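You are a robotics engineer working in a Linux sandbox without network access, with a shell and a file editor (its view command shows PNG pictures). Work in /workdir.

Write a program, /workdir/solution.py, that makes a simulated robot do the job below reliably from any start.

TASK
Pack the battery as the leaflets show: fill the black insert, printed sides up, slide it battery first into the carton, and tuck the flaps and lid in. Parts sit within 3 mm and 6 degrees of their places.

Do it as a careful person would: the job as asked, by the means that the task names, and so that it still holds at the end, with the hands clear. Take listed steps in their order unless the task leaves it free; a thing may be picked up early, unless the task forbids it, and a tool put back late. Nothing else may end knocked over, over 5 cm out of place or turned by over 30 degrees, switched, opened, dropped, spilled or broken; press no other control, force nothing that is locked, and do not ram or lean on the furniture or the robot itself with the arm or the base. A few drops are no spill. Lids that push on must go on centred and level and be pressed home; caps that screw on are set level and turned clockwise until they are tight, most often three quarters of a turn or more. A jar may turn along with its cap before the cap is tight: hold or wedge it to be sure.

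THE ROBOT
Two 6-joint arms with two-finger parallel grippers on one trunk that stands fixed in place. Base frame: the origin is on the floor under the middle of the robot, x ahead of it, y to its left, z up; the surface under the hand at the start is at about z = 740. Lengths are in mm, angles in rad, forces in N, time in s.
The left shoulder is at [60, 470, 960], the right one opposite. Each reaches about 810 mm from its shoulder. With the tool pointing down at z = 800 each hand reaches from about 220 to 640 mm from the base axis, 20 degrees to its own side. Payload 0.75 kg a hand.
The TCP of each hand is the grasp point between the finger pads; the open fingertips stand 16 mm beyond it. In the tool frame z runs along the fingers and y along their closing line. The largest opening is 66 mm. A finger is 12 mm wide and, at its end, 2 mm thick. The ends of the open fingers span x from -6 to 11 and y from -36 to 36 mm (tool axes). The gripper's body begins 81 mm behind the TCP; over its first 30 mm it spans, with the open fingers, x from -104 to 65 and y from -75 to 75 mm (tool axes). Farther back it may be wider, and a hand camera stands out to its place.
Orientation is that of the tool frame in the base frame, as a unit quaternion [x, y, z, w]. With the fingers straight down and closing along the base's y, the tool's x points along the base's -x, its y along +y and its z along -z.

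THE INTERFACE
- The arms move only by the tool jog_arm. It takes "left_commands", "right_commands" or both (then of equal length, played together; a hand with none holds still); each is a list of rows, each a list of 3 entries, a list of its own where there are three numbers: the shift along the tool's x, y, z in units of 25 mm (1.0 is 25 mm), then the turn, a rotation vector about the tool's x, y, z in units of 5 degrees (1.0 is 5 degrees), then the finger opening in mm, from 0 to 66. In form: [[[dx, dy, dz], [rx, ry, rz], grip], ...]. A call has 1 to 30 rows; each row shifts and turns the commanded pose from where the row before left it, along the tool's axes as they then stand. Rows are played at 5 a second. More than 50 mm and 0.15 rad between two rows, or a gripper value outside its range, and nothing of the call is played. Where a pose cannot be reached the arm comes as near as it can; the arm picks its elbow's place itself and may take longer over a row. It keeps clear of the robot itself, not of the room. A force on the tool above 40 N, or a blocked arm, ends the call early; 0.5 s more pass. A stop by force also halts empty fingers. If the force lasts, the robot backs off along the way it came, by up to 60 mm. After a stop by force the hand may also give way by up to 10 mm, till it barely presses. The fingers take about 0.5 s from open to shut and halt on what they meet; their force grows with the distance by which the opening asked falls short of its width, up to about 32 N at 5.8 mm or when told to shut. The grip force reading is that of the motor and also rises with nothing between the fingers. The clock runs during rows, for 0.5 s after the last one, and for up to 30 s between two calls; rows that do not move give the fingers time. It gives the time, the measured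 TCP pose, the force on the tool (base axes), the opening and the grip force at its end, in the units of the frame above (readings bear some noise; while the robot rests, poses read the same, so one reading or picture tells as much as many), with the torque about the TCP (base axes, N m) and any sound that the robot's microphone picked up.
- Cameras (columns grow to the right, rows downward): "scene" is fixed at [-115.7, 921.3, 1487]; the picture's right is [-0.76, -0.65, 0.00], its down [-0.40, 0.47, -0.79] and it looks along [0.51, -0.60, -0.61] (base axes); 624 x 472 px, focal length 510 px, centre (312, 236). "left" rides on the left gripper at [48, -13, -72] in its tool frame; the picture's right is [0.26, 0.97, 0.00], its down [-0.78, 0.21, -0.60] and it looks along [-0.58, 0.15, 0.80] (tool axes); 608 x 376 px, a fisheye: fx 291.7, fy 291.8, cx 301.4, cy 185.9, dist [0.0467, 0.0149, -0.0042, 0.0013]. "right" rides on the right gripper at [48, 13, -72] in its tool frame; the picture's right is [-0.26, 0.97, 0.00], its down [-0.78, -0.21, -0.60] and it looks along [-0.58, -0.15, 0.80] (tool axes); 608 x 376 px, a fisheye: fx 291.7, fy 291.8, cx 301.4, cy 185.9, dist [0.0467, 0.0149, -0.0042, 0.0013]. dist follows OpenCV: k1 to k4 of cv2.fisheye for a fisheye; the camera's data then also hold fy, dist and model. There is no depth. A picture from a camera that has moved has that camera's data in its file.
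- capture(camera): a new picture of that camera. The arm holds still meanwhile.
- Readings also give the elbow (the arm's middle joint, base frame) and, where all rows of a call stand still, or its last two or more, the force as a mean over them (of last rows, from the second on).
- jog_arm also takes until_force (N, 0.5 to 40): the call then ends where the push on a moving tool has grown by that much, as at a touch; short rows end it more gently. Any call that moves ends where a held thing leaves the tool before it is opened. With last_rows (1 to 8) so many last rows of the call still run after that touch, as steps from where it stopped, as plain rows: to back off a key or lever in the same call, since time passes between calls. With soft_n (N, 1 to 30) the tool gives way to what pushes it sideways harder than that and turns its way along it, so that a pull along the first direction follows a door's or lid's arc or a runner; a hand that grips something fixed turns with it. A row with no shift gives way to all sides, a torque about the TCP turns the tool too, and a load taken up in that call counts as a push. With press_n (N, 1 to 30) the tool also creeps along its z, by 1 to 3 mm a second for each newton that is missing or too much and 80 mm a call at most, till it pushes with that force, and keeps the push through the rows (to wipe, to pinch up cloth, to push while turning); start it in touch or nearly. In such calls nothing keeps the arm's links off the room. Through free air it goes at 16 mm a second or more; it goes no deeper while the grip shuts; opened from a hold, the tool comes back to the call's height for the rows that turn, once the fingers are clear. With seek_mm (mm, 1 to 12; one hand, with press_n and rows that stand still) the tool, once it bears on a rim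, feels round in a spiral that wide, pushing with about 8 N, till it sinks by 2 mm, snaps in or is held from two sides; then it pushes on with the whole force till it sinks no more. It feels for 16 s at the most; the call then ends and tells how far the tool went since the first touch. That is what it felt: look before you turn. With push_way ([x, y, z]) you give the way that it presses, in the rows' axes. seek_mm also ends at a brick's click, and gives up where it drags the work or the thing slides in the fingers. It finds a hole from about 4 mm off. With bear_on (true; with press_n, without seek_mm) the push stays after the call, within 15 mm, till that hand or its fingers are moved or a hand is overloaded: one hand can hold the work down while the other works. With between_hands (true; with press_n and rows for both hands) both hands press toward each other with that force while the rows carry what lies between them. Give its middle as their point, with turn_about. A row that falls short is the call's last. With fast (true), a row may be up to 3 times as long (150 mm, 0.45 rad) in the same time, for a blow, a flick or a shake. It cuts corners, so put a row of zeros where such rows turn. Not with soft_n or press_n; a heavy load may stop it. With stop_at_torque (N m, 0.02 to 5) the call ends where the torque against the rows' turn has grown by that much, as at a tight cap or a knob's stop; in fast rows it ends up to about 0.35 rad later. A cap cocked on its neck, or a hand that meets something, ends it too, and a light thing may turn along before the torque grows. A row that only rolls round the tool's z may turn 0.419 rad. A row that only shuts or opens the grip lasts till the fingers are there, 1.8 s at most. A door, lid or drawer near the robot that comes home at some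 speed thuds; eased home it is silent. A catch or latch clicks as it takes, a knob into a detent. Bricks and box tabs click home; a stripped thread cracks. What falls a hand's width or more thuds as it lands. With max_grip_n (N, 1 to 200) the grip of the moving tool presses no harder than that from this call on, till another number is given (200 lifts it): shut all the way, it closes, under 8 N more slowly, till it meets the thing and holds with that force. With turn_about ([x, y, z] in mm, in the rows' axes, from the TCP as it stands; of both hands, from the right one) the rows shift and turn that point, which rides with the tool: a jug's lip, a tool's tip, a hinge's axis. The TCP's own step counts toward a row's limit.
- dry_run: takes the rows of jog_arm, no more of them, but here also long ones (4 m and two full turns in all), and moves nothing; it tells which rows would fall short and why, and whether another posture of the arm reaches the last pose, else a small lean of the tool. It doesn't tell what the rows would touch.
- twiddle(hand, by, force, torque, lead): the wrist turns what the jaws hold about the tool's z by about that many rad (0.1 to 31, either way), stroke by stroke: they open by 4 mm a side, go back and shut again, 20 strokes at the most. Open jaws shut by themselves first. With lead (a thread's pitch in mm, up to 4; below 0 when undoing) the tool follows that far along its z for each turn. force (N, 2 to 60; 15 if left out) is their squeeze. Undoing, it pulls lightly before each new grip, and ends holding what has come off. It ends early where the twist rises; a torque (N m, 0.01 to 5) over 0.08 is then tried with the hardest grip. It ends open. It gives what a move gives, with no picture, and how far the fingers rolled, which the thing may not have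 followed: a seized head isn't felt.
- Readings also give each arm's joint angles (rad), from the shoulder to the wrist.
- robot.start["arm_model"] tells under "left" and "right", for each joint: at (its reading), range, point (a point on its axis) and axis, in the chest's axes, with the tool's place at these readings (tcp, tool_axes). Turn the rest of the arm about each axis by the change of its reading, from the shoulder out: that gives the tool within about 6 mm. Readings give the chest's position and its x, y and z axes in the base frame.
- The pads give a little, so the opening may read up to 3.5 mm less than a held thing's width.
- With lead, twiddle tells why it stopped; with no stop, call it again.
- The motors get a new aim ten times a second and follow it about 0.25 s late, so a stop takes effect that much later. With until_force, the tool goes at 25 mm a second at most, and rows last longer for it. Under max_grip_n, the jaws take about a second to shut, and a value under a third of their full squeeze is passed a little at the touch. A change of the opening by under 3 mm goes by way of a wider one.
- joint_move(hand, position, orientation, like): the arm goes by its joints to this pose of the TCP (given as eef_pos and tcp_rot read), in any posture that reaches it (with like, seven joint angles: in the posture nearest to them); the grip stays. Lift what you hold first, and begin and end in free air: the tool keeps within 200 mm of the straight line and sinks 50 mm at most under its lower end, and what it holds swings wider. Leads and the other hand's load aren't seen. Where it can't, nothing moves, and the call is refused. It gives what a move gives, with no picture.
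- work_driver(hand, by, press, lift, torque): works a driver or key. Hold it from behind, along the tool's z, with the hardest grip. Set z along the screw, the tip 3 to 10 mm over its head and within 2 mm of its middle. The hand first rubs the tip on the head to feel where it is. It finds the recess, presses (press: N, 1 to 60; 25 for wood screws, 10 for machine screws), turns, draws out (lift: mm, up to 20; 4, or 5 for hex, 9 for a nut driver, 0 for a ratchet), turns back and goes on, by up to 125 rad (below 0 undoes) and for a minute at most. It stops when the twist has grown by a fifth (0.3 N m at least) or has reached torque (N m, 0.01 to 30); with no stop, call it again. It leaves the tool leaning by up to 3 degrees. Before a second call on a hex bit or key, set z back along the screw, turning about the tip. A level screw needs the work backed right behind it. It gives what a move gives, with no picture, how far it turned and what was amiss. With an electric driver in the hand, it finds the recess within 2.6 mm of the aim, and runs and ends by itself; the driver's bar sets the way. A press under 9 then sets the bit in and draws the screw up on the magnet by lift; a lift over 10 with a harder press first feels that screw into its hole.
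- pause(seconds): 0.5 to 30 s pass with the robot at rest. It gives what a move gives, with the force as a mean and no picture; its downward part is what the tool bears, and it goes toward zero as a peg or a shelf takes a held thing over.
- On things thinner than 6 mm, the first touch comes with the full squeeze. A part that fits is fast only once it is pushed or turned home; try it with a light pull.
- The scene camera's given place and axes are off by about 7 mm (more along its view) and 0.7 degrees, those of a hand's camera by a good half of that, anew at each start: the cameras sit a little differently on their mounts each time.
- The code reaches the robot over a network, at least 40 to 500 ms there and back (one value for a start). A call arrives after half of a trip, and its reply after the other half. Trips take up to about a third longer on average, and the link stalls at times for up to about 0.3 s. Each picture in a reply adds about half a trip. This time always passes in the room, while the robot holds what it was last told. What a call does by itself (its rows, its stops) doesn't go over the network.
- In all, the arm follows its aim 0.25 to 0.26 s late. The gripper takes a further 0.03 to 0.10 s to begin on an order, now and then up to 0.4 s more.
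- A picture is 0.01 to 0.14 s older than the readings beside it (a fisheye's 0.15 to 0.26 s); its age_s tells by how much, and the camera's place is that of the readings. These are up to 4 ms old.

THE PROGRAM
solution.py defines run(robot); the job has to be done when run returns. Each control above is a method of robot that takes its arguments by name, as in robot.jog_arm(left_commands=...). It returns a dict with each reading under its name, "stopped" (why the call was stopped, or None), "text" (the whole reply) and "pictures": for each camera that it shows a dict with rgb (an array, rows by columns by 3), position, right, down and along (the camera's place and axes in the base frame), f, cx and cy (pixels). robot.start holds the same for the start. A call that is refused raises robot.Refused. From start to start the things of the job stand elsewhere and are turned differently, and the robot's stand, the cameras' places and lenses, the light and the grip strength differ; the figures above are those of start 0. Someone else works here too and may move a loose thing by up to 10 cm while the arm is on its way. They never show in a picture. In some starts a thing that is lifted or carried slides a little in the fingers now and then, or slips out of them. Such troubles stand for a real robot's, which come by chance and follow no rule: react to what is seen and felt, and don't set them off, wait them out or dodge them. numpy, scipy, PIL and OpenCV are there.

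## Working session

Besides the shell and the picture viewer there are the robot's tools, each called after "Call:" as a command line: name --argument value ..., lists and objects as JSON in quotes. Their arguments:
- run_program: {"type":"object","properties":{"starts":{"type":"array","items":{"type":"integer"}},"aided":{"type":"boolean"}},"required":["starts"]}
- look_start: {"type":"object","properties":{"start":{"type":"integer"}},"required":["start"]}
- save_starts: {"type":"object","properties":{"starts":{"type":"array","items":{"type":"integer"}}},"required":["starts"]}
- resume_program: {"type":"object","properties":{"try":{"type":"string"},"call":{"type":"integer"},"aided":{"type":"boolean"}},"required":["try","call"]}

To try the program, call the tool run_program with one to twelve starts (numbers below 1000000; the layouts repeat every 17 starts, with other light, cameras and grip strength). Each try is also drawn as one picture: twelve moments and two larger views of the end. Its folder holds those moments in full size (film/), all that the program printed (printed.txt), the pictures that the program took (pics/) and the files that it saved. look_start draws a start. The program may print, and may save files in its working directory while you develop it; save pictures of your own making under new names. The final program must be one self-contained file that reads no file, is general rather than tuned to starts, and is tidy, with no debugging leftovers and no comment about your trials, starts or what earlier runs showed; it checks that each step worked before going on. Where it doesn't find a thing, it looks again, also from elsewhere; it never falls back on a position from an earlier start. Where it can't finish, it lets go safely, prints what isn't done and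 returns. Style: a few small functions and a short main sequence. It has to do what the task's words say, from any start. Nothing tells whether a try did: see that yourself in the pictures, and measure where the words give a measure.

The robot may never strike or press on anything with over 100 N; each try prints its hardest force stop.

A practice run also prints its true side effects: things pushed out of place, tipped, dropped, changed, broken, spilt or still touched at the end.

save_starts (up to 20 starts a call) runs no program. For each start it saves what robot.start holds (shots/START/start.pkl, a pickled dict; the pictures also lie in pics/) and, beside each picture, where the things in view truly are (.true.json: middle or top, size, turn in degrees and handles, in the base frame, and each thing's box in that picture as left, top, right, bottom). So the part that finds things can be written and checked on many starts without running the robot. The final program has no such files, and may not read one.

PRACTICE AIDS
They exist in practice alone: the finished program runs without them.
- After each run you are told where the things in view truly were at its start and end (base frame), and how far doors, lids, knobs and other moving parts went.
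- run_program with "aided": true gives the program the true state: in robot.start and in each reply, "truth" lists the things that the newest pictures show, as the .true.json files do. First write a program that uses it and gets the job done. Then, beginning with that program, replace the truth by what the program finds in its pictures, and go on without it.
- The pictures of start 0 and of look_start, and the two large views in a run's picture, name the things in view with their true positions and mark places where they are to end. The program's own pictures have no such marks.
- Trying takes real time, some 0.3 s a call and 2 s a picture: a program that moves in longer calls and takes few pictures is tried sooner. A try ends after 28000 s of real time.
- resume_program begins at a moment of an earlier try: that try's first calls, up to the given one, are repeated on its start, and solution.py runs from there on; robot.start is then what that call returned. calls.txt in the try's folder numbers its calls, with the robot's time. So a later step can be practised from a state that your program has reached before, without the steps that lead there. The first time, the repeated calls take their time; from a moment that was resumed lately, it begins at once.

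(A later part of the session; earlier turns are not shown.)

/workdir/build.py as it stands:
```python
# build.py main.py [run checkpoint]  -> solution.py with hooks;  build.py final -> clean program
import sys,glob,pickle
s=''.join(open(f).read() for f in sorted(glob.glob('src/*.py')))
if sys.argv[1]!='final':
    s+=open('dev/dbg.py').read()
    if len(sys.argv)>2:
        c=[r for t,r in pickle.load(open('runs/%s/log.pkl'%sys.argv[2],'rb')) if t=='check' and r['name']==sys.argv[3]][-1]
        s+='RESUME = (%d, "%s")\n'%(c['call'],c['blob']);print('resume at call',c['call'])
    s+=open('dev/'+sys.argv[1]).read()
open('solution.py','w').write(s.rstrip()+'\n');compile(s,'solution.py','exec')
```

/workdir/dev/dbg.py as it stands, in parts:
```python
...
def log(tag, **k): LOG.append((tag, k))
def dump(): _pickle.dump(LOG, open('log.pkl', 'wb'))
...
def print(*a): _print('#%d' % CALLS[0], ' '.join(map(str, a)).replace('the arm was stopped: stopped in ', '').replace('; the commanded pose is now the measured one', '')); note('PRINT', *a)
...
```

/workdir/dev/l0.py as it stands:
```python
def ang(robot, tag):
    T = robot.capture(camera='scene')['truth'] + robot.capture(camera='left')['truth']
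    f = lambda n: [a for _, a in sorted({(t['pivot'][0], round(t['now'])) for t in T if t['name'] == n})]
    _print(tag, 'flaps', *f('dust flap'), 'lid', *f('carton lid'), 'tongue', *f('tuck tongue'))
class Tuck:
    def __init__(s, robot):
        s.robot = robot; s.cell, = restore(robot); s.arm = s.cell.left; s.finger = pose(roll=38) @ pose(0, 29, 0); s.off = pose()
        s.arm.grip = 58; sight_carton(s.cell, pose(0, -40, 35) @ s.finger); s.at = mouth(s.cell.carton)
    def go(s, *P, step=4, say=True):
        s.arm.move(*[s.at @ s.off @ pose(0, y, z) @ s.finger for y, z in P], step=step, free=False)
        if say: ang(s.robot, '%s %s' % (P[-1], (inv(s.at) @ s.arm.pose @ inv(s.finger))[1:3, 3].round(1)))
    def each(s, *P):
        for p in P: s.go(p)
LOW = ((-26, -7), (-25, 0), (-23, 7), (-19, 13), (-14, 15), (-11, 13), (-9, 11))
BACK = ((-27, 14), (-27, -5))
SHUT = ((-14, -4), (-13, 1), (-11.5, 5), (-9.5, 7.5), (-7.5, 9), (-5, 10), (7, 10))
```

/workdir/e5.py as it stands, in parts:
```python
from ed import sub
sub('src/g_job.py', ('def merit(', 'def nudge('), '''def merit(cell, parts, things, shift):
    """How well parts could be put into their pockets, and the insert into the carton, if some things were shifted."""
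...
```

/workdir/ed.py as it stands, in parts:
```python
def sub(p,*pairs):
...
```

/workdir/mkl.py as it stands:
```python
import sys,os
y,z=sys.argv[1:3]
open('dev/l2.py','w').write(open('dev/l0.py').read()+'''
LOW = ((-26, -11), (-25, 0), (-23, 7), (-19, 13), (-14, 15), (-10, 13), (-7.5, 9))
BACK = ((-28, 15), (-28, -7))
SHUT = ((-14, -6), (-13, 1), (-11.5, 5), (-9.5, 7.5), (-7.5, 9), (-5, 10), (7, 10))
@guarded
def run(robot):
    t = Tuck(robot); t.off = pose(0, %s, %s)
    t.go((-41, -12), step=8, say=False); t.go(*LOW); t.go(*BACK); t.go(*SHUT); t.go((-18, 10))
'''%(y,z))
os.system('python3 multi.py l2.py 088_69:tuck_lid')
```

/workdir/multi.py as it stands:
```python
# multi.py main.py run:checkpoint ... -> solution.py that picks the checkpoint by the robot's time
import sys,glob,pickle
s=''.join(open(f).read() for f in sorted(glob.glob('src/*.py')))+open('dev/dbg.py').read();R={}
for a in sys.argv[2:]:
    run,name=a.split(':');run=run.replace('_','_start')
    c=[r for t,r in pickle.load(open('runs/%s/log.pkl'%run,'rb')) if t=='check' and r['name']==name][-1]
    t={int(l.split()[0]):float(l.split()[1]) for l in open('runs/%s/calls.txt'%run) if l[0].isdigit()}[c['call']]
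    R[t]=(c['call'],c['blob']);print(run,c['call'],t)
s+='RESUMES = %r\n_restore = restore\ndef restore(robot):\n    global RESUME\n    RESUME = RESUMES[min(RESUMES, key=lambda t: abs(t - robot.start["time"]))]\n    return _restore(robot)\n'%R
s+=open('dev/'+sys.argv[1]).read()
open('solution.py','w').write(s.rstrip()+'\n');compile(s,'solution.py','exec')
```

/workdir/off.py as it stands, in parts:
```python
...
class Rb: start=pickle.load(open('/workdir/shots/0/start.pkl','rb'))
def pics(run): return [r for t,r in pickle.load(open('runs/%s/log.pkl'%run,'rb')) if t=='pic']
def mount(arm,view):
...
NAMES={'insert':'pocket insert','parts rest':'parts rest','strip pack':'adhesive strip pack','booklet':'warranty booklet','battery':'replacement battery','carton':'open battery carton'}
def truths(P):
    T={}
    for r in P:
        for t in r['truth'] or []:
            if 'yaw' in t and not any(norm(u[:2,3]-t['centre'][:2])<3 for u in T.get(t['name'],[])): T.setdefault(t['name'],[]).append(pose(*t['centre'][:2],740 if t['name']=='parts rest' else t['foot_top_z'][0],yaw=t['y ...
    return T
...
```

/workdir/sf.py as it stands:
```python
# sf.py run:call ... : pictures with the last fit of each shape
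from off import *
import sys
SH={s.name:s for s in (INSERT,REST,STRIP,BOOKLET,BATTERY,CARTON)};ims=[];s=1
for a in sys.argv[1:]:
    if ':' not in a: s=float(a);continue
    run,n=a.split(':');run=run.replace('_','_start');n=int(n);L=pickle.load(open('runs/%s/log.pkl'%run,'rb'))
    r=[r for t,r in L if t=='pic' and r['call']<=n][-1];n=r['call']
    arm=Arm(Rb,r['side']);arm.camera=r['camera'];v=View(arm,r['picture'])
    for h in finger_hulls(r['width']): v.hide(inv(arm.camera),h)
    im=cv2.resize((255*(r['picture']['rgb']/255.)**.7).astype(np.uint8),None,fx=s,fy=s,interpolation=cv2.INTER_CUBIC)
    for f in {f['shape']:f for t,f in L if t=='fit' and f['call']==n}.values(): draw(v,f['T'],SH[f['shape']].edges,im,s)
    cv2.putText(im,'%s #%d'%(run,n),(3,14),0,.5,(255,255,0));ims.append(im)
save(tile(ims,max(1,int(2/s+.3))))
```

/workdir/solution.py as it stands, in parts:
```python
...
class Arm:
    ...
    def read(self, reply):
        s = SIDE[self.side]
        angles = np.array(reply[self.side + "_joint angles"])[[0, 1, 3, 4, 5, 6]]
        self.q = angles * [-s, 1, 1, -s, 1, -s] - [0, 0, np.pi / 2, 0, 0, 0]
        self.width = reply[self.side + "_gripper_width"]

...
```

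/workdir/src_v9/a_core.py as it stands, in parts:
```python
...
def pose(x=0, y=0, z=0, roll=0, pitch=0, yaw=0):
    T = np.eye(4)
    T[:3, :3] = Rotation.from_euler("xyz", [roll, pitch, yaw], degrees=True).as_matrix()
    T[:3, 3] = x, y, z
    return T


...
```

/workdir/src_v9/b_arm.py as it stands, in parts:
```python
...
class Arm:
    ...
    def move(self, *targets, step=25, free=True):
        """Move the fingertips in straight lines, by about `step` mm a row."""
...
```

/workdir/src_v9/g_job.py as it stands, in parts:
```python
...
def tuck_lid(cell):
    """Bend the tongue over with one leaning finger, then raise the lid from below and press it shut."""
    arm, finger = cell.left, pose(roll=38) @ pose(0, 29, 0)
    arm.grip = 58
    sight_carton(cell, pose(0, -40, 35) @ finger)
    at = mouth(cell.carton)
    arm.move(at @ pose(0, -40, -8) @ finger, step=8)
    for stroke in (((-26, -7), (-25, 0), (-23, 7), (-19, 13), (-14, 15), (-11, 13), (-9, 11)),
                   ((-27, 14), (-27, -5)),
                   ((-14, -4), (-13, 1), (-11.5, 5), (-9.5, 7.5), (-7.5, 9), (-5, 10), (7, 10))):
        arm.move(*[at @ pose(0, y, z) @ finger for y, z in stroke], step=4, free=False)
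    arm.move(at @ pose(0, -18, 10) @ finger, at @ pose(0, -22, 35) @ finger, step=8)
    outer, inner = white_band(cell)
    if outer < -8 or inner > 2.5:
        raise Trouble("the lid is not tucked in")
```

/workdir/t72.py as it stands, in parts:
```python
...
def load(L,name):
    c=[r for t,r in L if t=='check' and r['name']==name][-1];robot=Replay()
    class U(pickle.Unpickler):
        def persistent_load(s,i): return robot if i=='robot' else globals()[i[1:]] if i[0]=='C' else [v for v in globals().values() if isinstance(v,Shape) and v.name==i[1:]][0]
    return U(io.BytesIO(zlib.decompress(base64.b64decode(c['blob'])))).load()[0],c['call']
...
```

Call:
resume_program --try "088_start69" --call 243 --aided true

```text
start 69: the program ran to its end; ended at 497 s after 15 calls; force stops 0; side effects: none; picture: runs/093_start69/film.png
truly, at the start (base frame, mm): pocket insert middle [335.0, 31.0, 747.0], turned -99.0 degrees; replacement battery middle [479.0, 58.0, 762.0], turned -88.0 degrees; warranty booklet middle [487.0, -132.0, 761.0], turned -88.0 degrees; adhesive strip pack middle [453.0, -43.0, 761.0], turned -88.0 degrees; adhesive strip pack middle [513.0, -41.0, 761.0], turned -88.0 degrees; open battery carton middle [370.0, 340.0, 780.0], turned 180.0 degrees; tuck tongue middle [370.0, 216.0, 768.0], turned to 80.0 degrees (shut -20.0, open 90.0); carton lid middle [370.0, 231.0, 769.0], turned to 100.0 degrees (shut 0.0, open 175.0); dust flap middle [426.0, 232.0, 781.0], turned to 105.0 degrees (shut 0.0, open 150.0); parts rest middle [483.0, -32.0, 750.0], turned -88.0 degrees; white cell nest middle [525.0, -438.0, 746.0], turned -90.0 degrees; leaflet middle [675.0, -81.0, 873.0], turned -88.0 degrees; blue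 cell nest middle [525.0, -523.0, 746.0], turned -90.0 degrees; slim sample battery middle [675.0, -447.0, 762.0], turned 0.0 degrees
truly, at the end (base frame, mm): open battery carton middle [370.0, 340.0, 780.0], turned -180.0 degrees; tuck tongue middle [370.0, 244.0, 788.0], turned to -7.3 degrees (shut -20.0, open 90.0); carton lid middle [370.0, 238.0, 780.0], turned to 11.4 degrees (shut 0.0, open 175.0); dust flap middle [325.0, 240.0, 781.0], turned to 5.7 degrees (shut 0.0, open 150.0); parts rest middle [483.0, -32.0, 750.0], turned -88.0 degrees; white cell nest middle [525.0, -438.0, 746.0], turned -90.0 degrees; blue cell nest middle [525.0, -523.0, 746.0], turned -90.0 degrees; yellow cell nest middle [525.0, -608.0, 746.0], turned -90.0 degrees; leaflet middle [736.0, 385.0, 873.0], turned -91.0 degrees; slim sample battery middle [675.0, -447.0, 762.0], turned 0.0 degrees; short sample battery middle [675.0, -525.0, 762.0], turned 0.0 degrees; leaflet middle [675.0, -81.0, 873.0], turned -88.0 degrees; cell rest middle [675.0, -525.0, 750.0], turned -90.0 degrees; long sample battery middle [675.0, -603.0, 762.0], turned 0.0 degrees
truly, parts that move: tuck tongue turns from -20 (shut) to 90 (open) degrees: 80 at the start, -25 to 80.1 on the way, -7.3 at the end; carton lid turns from 0 (shut) to 175 (open) degrees: 100 at the start, -0 to 100.2 on the way, 11.4 at the end; dust flap turns from 0 (shut) to 150 (open) degrees: 105 at the start, 1.7 to 105 on the way, 5.7 at the end; dust flap turns from 0 (shut) to 150 (open) degrees: 42.9 at the start, 29.9 to 42.9 on the way, 36.5 at the end; dust flap turns from 0 (shut) to 150 (open) degrees: 43.7 at the start, 29.9 to 43.7 on the way, 36.5 at the end
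(-7.5, 9) [-7.7 14.6] flaps 31 31 lid 77 tongue -25
(-28, -7) [-24.7  -3.4] flaps 36 36 lid 83 tongue -25
(7, 10) [-1.7 15.6] flaps 2 lid 0 tongue -7
(-18, 10) [-15.6  13.6] flaps 6 lid 11 tongue -7
```

```bash
cd /workdir && python3 mkl.py -3 -3
```

```text
088_start69 243 465.5
```

Call:
resume_program --try "088_start69" --call 243 --aided true

```text
start 69: the program ran to its end; ended at 497 s after 15 calls; force stops 0; side effects: none; picture: runs/094_start69/film.png
truly, at the start (base frame, mm): pocket insert middle [335.0, 31.0, 747.0], turned -99.0 degrees; replacement battery middle [479.0, 58.0, 762.0], turned -88.0 degrees; warranty booklet middle [487.0, -132.0, 761.0], turned -88.0 degrees; adhesive strip pack middle [453.0, -43.0, 761.0], turned -88.0 degrees; adhesive strip pack middle [513.0, -41.0, 761.0], turned -88.0 degrees; open battery carton middle [370.0, 340.0, 780.0], turned 180.0 degrees; tuck tongue middle [370.0, 216.0, 768.0], turned to 80.0 degrees (shut -20.0, open 90.0); carton lid middle [370.0, 231.0, 769.0], turned to 100.0 degrees (shut 0.0, open 175.0); dust flap middle [426.0, 232.0, 781.0], turned to 105.0 degrees (shut 0.0, open 150.0); parts rest middle [483.0, -32.0, 750.0], turned -88.0 degrees; white cell nest middle [525.0, -438.0, 746.0], turned -90.0 degrees; leaflet middle [675.0, -81.0, 873.0], turned -88.0 degrees; blue cell nest middle [525.0, -523.0, 746.0], turned -90.0 degrees; slim sample battery middle [675.0, -447.0, 762.0], turned 0.0 degrees
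truly, at the end (base frame, mm): open battery carton middle [370.0, 340.0, 780.0], turned 180.0 degrees; tuck tongue middle [370.0, 244.0, 788.0], turned to -7.2 degrees (shut -20.0, open 90.0); carton lid middle [370.0, 238.0, 780.0], turned to 11.2 degrees (shut 0.0, open 175.0); dust flap middle [325.0, 240.0, 781.0], turned to 5.6 degrees (shut 0.0, open 150.0); parts rest middle [483.0, -32.0, 750.0], turned -88.0 degrees; white cell nest middle [525.0, -438.0, 746.0], turned -90.0 degrees; blue cell nest middle [525.0, -523.0, 746.0], turned -90.0 degrees; yellow cell nest middle [525.0, -608.0, 746.0], turned -90.0 degrees; leaflet middle [736.0, 385.0, 873.0], turned -91.0 degrees; slim sample battery middle [675.0, -447.0, 762.0], turned 0.0 degrees; short sample battery middle [675.0, -525.0, 762.0], turned 0.0 degrees; leaflet middle [675.0, -81.0, 873.0], turned -88.0 degrees; cell rest middle [675.0, -525.0, 750.0], turned -90.0 degrees; long sample battery middle [675.0, -603.0, 762.0], turned 0.0 degrees
truly, parts that move: tuck tongue turns from -20 (shut) to 90 (open) degrees: 80 at the start, -25 to 80.1 on the way, -7.2 at the end; carton lid turns from 0 (shut) to 175 (open) degrees: 100 at the start, -0 to 100.2 on the way, 11.2 at the end; dust flap turns from 0 (shut) to 150 (open) degrees: 105 at the start, 5.6 to 105 on the way, 5.6 at the end; dust flap turns from 0 (shut) to 150 (open) degrees: 42.9 at the start, 1.7 to 43.6 on the way, 1.7 at the end; dust flap turns from 0 (shut) to 150 (open) degrees: 43.7 at the start, 1.7 to 43.7 on the way, 1.7 at the end
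(-7.5, 9) [-14.7   7.4] flaps 44 44 lid 93 tongue -25
(-28, -7) [-31.2 -10.2] flaps 44 44 lid 93 tongue -25
(7, 10) [-1.5  7.8] flaps 2 2 lid 0 tongue -7
(-18, 10) [-20.5   8.3] flaps 6 lid 11 tongue -7
```

```bash
cd /workdir && sed -i 's/^SHUT = .*/SHUT = ((-14, -6), (-13, 0), (-11, 4), (-9, 6.5), (-7, 8), (-5, 8.5), (7, 8.5))/' mkl.py && python3 mkl.py -3 3
```

```text
088_start69 243 465.5
```

Call:
resume_program --try "088_start69" --call 243 --aided true

```text
start 69: the program ran to its end; ended at 497 s after 15 calls; force stops 0; side effects: none; picture: runs/095_start69/film.png
truly, at the start (base frame, mm): pocket insert middle [335.0, 31.0, 747.0], turned -99.0 degrees; replacement battery middle [479.0, 58.0, 762.0], turned -88.0 degrees; warranty booklet middle [487.0, -132.0, 761.0], turned -88.0 degrees; adhesive strip pack middle [453.0, -43.0, 761.0], turned -88.0 degrees; adhesive strip pack middle [513.0, -41.0, 761.0], turned -88.0 degrees; open battery carton middle [370.0, 340.0, 780.0], turned 180.0 degrees; tuck tongue middle [370.0, 216.0, 768.0], turned to 80.0 degrees (shut -20.0, open 90.0); carton lid middle [370.0, 231.0, 769.0], turned to 100.0 degrees (shut 0.0, open 175.0); dust flap middle [426.0, 232.0, 781.0], turned to 105.0 degrees (shut 0.0, open 150.0); parts rest middle [483.0, -32.0, 750.0], turned -88.0 degrees; white cell nest middle [525.0, -438.0, 746.0], turned -90.0 degrees; leaflet middle [675.0, -81.0, 873.0], turned -88.0 degrees; blue cell nest middle [525.0, -523.0, 746.0], turned -90.0 degrees; slim sample battery middle [675.0, -447.0, 762.0], turned 0.0 degrees
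truly, at the end (base frame, mm): open battery carton middle [370.0, 340.0, 780.0], turned 180.0 degrees; tuck tongue middle [370.0, 244.0, 788.0], turned to -7.0 degrees (shut -20.0, open 90.0); carton lid middle [370.0, 238.0, 780.0], turned to 11.0 degrees (shut 0.0, open 175.0); dust flap middle [325.0, 240.0, 781.0], turned to 5.5 degrees (shut 0.0, open 150.0); parts rest middle [483.0, -32.0, 750.0], turned -88.0 degrees; white cell nest middle [525.0, -438.0, 746.0], turned -90.0 degrees; blue cell nest middle [525.0, -523.0, 746.0], turned -90.0 degrees; yellow cell nest middle [525.0, -608.0, 746.0], turned -90.0 degrees; leaflet middle [736.0, 385.0, 873.0], turned -91.0 degrees; slim sample battery middle [675.0, -447.0, 762.0], turned 0.0 degrees; short sample battery middle [675.0, -525.0, 762.0], turned 0.0 degrees; leaflet middle [675.0, -81.0, 873.0], turned -88.0 degrees; cell rest middle [675.0, -525.0, 750.0], turned -90.0 degrees; long sample battery middle [675.0, -603.0, 762.0], turned 0.0 degrees
truly, parts that move: tuck tongue turns from -20 (shut) to 90 (open) degrees: 80 at the start, -22.9 to 80.1 on the way, -7 at the end; carton lid turns from 0 (shut) to 175 (open) degrees: 100 at the start, -0 to 100.2 on the way, 11 at the end; dust flap turns from 0 (shut) to 150 (open) degrees: 105 at the start, 1.7 to 105 on the way, 5.5 at the end; dust flap turns from 0 (shut) to 150 (open) degrees: 42.9 at the start, 33.8 to 42.9 on the way, 38.1 at the end; dust flap turns from 0 (shut) to 150 (open) degrees: 43.7 at the start, 33.8 to 43.7 on the way, 38.1 at the end
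(-7.5, 9) [-11.2  13.2] flaps 34 34 lid 78 tongue -22
(-28, -7) [-31.3  -3.6] flaps 38 38 lid 83 tongue -23
(7, 8.5) [-1.1 12.2] flaps 2 lid 0 tongue -7
(-18, 10) [-19.8  13.5] flaps 6 lid 11 tongue -7
```

```bash
cd /workdir && python3 mkl.py 2.5 -3
```

```text
088_start69 243 465.5
```

Call:
resume_program --try "088_start69" --call 243 --aided true

```text
start 69: the program ran to its end; ended at 497 s after 15 calls; force stops 0; side effects: none; picture: runs/096_start69/film.png
truly, at the start (base frame, mm): pocket insert middle [335.0, 31.0, 747.0], turned -99.0 degrees; replacement battery middle [479.0, 58.0, 762.0], turned -88.0 degrees; warranty booklet middle [487.0, -132.0, 761.0], turned -88.0 degrees; adhesive strip pack middle [453.0, -43.0, 761.0], turned -88.0 degrees; adhesive strip pack middle [513.0, -41.0, 761.0], turned -88.0 degrees; open battery carton middle [370.0, 340.0, 780.0], turned 180.0 degrees; tuck tongue middle [370.0, 216.0, 768.0], turned to 80.0 degrees (shut -20.0, open 90.0); carton lid middle [370.0, 231.0, 769.0], turned to 100.0 degrees (shut 0.0, open 175.0); dust flap middle [426.0, 232.0, 781.0], turned to 105.0 degrees (shut 0.0, open 150.0); parts rest middle [483.0, -32.0, 750.0], turned -88.0 degrees; white cell nest middle [525.0, -438.0, 746.0], turned -90.0 degrees; leaflet middle [675.0, -81.0, 873.0], turned -88.0 degrees; blue cell nest middle [525.0, -523.0, 746.0], turned -90.0 degrees; slim sample battery middle [675.0, -447.0, 762.0], turned 0.0 degrees
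truly, at the end (base frame, mm): open battery carton middle [369.0, 340.0, 780.0], turned 180.0 degrees; tuck tongue middle [369.0, 244.0, 788.0], turned to -6.6 degrees (shut -20.0, open 90.0); carton lid middle [369.0, 238.0, 780.0], turned to 10.5 degrees (shut 0.0, open 175.0); dust flap middle [324.0, 240.0, 781.0], turned to 5.4 degrees (shut 0.0, open 150.0); parts rest middle [483.0, -32.0, 750.0], turned -88.0 degrees; white cell nest middle [525.0, -438.0, 746.0], turned -90.0 degrees; blue cell nest middle [525.0, -523.0, 746.0], turned -90.0 degrees; yellow cell nest middle [525.0, -608.0, 746.0], turned -90.0 degrees; leaflet middle [736.0, 385.0, 873.0], turned -91.0 degrees; slim sample battery middle [675.0, -447.0, 762.0], turned 0.0 degrees; short sample battery middle [675.0, -525.0, 762.0], turned 0.0 degrees; leaflet middle [675.0, -81.0, 873.0], turned -88.0 degrees; cell rest middle [675.0, -525.0, 750.0], turned -90.0 degrees; long sample battery middle [675.0, -603.0, 762.0], turned 0.0 degrees
truly, parts that move: tuck tongue turns from -20 (shut) to 90 (open) degrees: 80 at the start, -25 to 80.1 on the way, -6.6 at the end; carton lid turns from 0 (shut) to 175 (open) degrees: 100 at the start, -0 to 100.2 on the way, 10.5 at the end; dust flap turns from 0 (shut) to 150 (open) degrees: 105 at the start, 1.7 to 105 on the way, 5.4 at the end; dust flap turns from 0 (shut) to 150 (open) degrees: 42.9 at the start, 19.6 to 42.9 on the way, 33.8 at the end; dust flap turns from 0 (shut) to 150 (open) degrees: 43.7 at the start, 19.6 to 43.7 on the way, 33.8 at the end
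(-7.5, 9) [-12.8   9.8] flaps 20 20 lid 65 66 tongue -25
(-28, -7) [-27.   -9.2] flaps 34 34 lid 80 tongue -25
(7, 8.5) [-1.1  7.5] flaps 2 lid 0 tongue -6
(-18, 10) [-15.    7.6] flaps 5 lid 10 tongue -7
```

```bash
cd /workdir && python3 - <<'E'
from ed import sub
sub('src/g_job.py','''    arm.move(at @ pose(0, -40, -8) @ finger, step=8)
    for stroke in (((-26, -7), (-25, 0), (-23, 7), (-19, 13), (-14, 15), (-11, 13), (-9, 11)),
                   ((-27, 14), (-27, -5)),
                   ((-14, -4), (-13, 1), (-11.5, 5), (-9.5, 7.5), (-7.5, 9), (-5, 10), (7, 10))):''','''    arm.move(at @ pose(0, -41, -12) @ finger, step=8)
    for stroke in (((-26, -11), (-25, 0), (-23, 7), (-19, 13), (-14, 15), (-10, 13), (-7.5, 9)),
                   ((-28, 15), (-28, -7)),
                   ((-14, -6), (-13, 0), (-11, 4), (-9, 6.5), (-7, 8), (-5, 8.5), (7, 8.5))):''')
E
cat > t75.py <<'E'
# seat checks of the strips against the truth
from off import *
import sys,re
rows=[]
for run in sorted(sum([glob.glob('runs/%03d_*'%n) for n in range(66,100)],[])):
    try: L=pickle.load(open(run+'/log.pkl','rb'))
    except Exception: continue
    P={r['call']:r for t,r in L if t=='pic'}
    for i,(t,r) in enumerate(L):
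        if t=='note' and r['text'].startswith('misfit '+sys.argv[1]) and r['call'] in P and P[r['call']]['truth']:
            p=P[r['call']];tw=np.array(r['text'].split('[')[1].split(']')[0].split(),float);fit=float(r['text'].split(']')[1].split()[0])
            est=p['hand']@p['camera']@L[i+1][1]['T']
            name=NAMES[L[i+1][1]['shape']];S=[s for s in p['truth'] if s['name']==name];I=[s for s in p['truth'] if s['name']=='pocket insert']
            if not I or I[0]['tilt']>1: continue
            I=I[0];s=min(S,key=lambda s:norm(est[:2,3]-s['centre'][:2]),default=None)
            if s is None or norm(est[:2,3]-s['centre'][:2])>12: tilt,top=99,99
            else: tilt,top=s['tilt'],s['foot_top_z'][1]-I['foot_top_z'][0]
            rows.append((run[5:].replace('start',''),r['call'],p['side'][0],'True' in r['text'],tw,fit,tilt,top,norm(L[i+1][1]['T'][:3,3])))
pickle.dump(rows,open('v/seat_%s.pkl'%sys.argv[1],'wb'))
good=[r for r in rows if r[6]<=1 and r[7]<(7.5 if sys.argv[1]=='strip' else 13)];bad=[r for r in rows if not any(r is g for g in good)]
print(len(good),len(bad));A=np.array([r[4] for r in good]);print('good mean',A.mean(0),'sd',A.std(0))
print('false alarms')
for r in good:
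    if not r[3]: print(*r[:3],r[4],*r[5:8],int(r[8]))
print('bad')
for r in bad:
    if r[5]>.7 and abs(r[4][:2]).max()<3.5: print(*r[:4],r[4],*r[5:8],int(r[8]))
E
python3 t75.py strip
```

```text
181 86
good mean [-0.04 -0.27  0.1  -0.4  -0.26 -0.03] sd [0.6  0.89 0.44 0.69 0.9  0.33]
false alarms
077_1036 77 l [ 0.16  0.25  1.43 -0.62 -2.36 -0.07] 1.0 0 6.0 128
084_2030 345 l [ 0.  0.  0. -0. -0. -0.] 0.0 0 6.0 205
084_2030 378 l [ 0.01 -3.14  0.35  0.13  0.04  0.13] 0.05 0 6.0 207
084_2030 395 l [-0.01 -3.18  0.38  0.12 -0.05 -0.14] 0.08 0 6.0 204
084_2030 412 l [ 0.   -2.95  0.36  0.11  0.03  0.08] 0.1 0 6.0 207
084_2030 428 l [-2.96 -3.32  0.71  0.31  0.18  0.08] 0.12 0 6.0 203
084_2030 444 l [-0.01 -3.04  0.41  0.09 -0.03 -0.08] 0.1 0 6.0 207
084_2030 461 l [-0.01 -3.12  0.39  0.11 -0.06 -0.18] 0.1 0 6.0 205
084_2030 477 l [ 0.01 -2.86  0.36  0.1   0.04  0.11] 0.1 0 6.0 205
084_2030 493 l [-2.92 -2.98  0.78  0.61  0.13  0.15] 0.13 0 6.0 204
084_2030 508 l [-2.67 -3.08  0.98  0.23  0.    0.01] 0.14 0 6.0 205
088_71 77 r [-0.01  0.13  1.28 -1.81 -4.07 -0.01] 1.0 0 6.0 132
088_71 85 l [-0.13  0.41  1.55 -0.31  1.   -0.79] 1.0 0 6.0 290
088_71 144 r [-0.66 -1.7  -0.02 -3.17 -4.64  0.39] 0.93 0 6.0 143
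088_71 144 r [-0.21  0.27  0.35 -1.49 -3.55  0.28] 1.0 0 6.0 134
bad
070_67 143 l True [-0.23 -0.29 -1.03 -0.61  1.   -0.04] 1.0 99 99 141
070_67 170 l True [ 0.12  0.58 -0.04  0.23 -0.9   0.21] 1.0 99 99 146
070_67 170 l True [ 1.15  0.28 -0.64 -0.16 -0.84  0.34] 1.0 99 99 138
071_66 101 l True [-0.32 -0.46  0.06  1.05 -0.5  -0.21] 1.0 99 99 134
071_66 159 l True [-0.45 -0.31  0.28 -0.77 -1.32 -0.2 ] 1.0 99 99 130
071_66 159 l True [ 0.13 -0.22  0.64  1.06 -0.7   0.09] 1.0 99 99 134
077_1036 81 l True [ 0.89  0.23  0.65 -1.13 -1.26 -0.05] 1.0 99 99 214
077_1036 173 l True [ 1.18  0.06  1.31 -0.84 -0.35  0.12] 0.99 99 99 145
077_1036 173 l True [-0.1  -0.07  0.81 -1.1   0.01 -0.07] 1.0 99 99 134
078_1008 88 l False [ 1.74  0.51  2.5  -1.13 -4.27  0.28] 1.0 4 9.0 124
078_1008 92 l False [ 2.06  0.76  1.83 -1.33 -2.33  0.49] 1.0 4 9.0 209
084_2029 123 l False [-2.86  0.74  6.69 -0.51 -6.9   0.03] 0.94 7 15.0 122
084_2029 127 l False [-2.31  0.31  6.54 -0.82 -5.4  -0.17] 0.94 7 15.0 208
084_2029 161 l False [  0.46  -0.31   3.98  -1.13 -11.39   0.02] 0.96 12 16.0 128
084_2029 165 l False [  0.78  -0.18   3.    -1.75 -10.3    0.15] 0.94 12 16.0 205
084_2029 179 l False [-1.39  0.95  3.23  1.03 -9.62  0.65] 0.8 12 16.0 212
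084_2029 236 r False [  0.05  -1.38   4.17  -2.47 -10.61  -0.7 ] 0.78 12 16.0 127
084_2029 245 l False [-0.22 -1.16  1.81 -0.65 -1.65 -0.45] 0.78 12 16.0 296
084_2029 275 l False [  0.4   -0.3    4.01  -1.47 -10.61  -0.07] 0.78 12 16.0 128
084_2029 279 l False [ 0.61  0.03  3.07 -2.02 -7.05 -0.19] 0.78 12 16.0 213
084_2029 319 l False [  0.7    0.57   3.92  -0.98 -11.14  -0.05] 0.78 12 16.0 130
084_2029 323 l False [ 1.02  0.68  3.18 -1.91 -9.71  0.04] 0.78 12 16.0 209
084_2029 338 l False [-0.48 -0.78  2.21  1.72 -6.26 -1.21] 0.78 12 16.0 213
084_2029 371 l False [ 0.42 -0.45  5.34 -0.64 -9.65  0.22] 0.78 12 16.0 126
084_2029 375 l False [ 0.46 -0.4   4.45 -0.87 -3.7   0.68] 0.78 12 16.0 211
084_2029 406 l False [ -0.24  -0.49   4.1   -0.67 -11.4    0.35] 0.78 12 16.0 129
084_2029 410 l False [  0.37  -0.54   3.21  -1.22 -10.03   0.16] 0.78 12 16.0 206
084_2029 456 l False [ -1.03   0.11   3.7   -1.67 -10.74  -0.32] 0.78 12 16.0 131
084_2029 460 l False [-0.82  0.17  2.64 -1.89 -6.97 -0.58] 0.78 12 16.0 213
084_2029 505 l False [ 0.34  0.55  5.18 -0.09 -9.25  0.67] 0.78 12 16.0 130
084_2029 509 l False [ 0.43  0.59  3.61 -0.32 -3.44  0.97] 0.78 12 16.0 213
084_2029 548 l False [ 1.76  1.13  3.25 -0.15 -6.65  1.6 ] 0.8 13 17.0 212
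084_2029 591 l False [  0.09   1.06   4.37  -0.96 -11.1    2.2 ] 0.8 12 16.0 206
084_2029 640 l False [ -0.52  -0.74   4.76   1.05 -10.53  -2.09] 0.84 12 16.0 132
084_2029 644 l False [-0.52 -0.72  2.67  1.83 -5.54 -2.04] 0.84 12 16.0 213
084_2029 685 l False [-0.51 -0.81  5.45  0.22 -8.72  0.74] 0.84 12 16.0 123
084_2029 689 l False [-0.9  -0.66  4.92 -1.18 -4.22  0.97] 0.84 12 16.0 208
084_2029 726 l False [ -0.35   0.09   3.95  -1.09 -11.27   0.37] 0.78 12 16.0 132
084_2029 730 l False [-0.1   0.13  3.28 -1.74 -9.38  0.23] 0.78 12 16.0 210
084_2029 745 l False [ 0.5  -2.82  2.84  1.86 -7.44 -8.56] 0.78 13 17.0 212
084_2029 787 l False [ -0.74  -0.56   4.81  -0.73 -12.11  -0.52] 0.78 12 16.0 123
084_2029 793 l False [-0.4  -0.8   1.93 -0.8  -0.93 -1.01] 0.78 12 16.0 297
084_2029 832 l False [-0.48  0.3   4.97 -0.48 -9.24  0.55] 0.78 12 16.0 127
084_2029 836 l False [-0.8   0.18  4.28 -0.88 -3.75  0.73] 0.78 12 16.0 213
084_2029 879 l False [ -0.41  -0.83   4.57  -0.77 -11.31  -3.22] 0.78 12 16.0 127
084_2029 883 l False [  0.11  -0.78   4.17  -0.81 -10.12  -3.29] 0.78 12 16.0 207
084_2029 919 l False [  1.82  -0.21   4.22  -1.65 -12.56  -2.26] 0.78 13 17.0 127
084_2029 925 l False [ 3.41 -0.31  2.48 -0.68 -0.9  -2.6 ] 0.78 13 17.0 296
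084_2029 958 l False [-0.04  0.78  5.65 -0.95 -9.49  0.45] 0.78 12 16.0 119
084_2029 962 l False [-0.13  0.83  4.93 -0.87 -4.66  0.78] 0.78 12 16.0 205
084_2029 1005 l False [ -0.15  -0.11   4.82  -0.22 -11.73   0.16] 0.78 12 16.0 134
084_2029 1009 l False [  0.03   0.     4.38  -1.06 -10.69   0.13] 0.8 12 16.0 203
084_2029 1061 l False [ -0.28  -0.79   4.66  -0.99 -10.96  -0.43] 0.78 12 16.0 128
```

```bash
cd /workdir && python3 sf.py 3 088_71:77 088_71:50 && python3 -c "
import cv2,numpy as np
a=cv2.imread('v/a.png');cv2.imwrite('v/b.png',np.hstack([a[100:650,550:1300],a[1128+100:1128+650,550:1300]]))"; cat runs/087_start75/printed.txt; ls runs/087_start75/pics/*.png | sort -t/ -k4 -n | head -30 | xargs -n1 basename | tr '\n' ' '
```

```text
Trying again: the strip pack does not lie in its pocket
Trying again: the strip pack had to be nudged
The battery is packed.
000_left.png 000_right.png 000_scene.png 003_left.png 006_left.png 008_left.png 009_left.png 010_left.png 014_left.png 017_left.png 018_left.png 019_left.png 020_left.png 022_left.png 029_left.png 031_left.png 043_left.png 046_left.png 052_left.png 059_left.png 061_left.png 074_left.png 077_left.png 079_left.png 096_left.png 099_left.png 101_left.png 112_left.png 114_left.png 116_left.png 
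```

```bash
cd /workdir && python3 build.py final && wc -l solution.py && python3 -c "import ast;ast.parse(open('solution.py').read())" && grep -n "open(\|pickle\|truth\|DEBUG\|debug" solution.py; diff <(cat final_087.py) solution.py
```

```text
1300 solution.py
315c315
< BARCODE, BAND, TOP = (0, 48, 72, 92.2), (-54.5, 54.5, -99, -85.2), frame((-54.5, 54.5, -99, 99), 20, GREEN / 100, -1, 0, 3)
---
> BARCODE, BAND, TOP = (0, 48, 72, 92.2), (-54.5, 54.5, -99, -85.2), frame((-54.5, 54.5, -99, 99), 20, GREEN / 100, -1, -.22, 3)
317c317
<                [frame(BARCODE, 20, -BRIGHTER / 3, gap=1.5), frame(BAND, 20, -.35 * YELLOWER, corner=8)],
---
>                [frame(BARCODE, 20, -BRIGHTER / 3, gap=1.5), frame(BAND, 20, -.35 * YELLOWER, corner=3)],
1267,1270c1267,1270
<     arm.move(at @ pose(0, -40, -8) @ finger, step=8)
<     for stroke in (((-26, -7), (-25, 0), (-23, 7), (-19, 13), (-14, 15), (-11, 13), (-9, 11)),
<                    ((-27, 14), (-27, -5)),
<                    ((-14, -4), (-13, 1), (-11.5, 5), (-9.5, 7.5), (-7.5, 9), (-5, 10), (7, 10))):
---
>     arm.move(at @ pose(0, -41, -12) @ finger, step=8)
>     for stroke in (((-26, -11), (-25, 0), (-23, 7), (-19, 13), (-14, 15), (-10, 13), (-7.5, 9)),
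>                    ((-28, 15), (-28, -7)),
>                    ((-14, -6), (-13, 0), (-11, 4), (-9, 6.5), (-7, 8), (-5, 8.5), (7, 8.5))):
```

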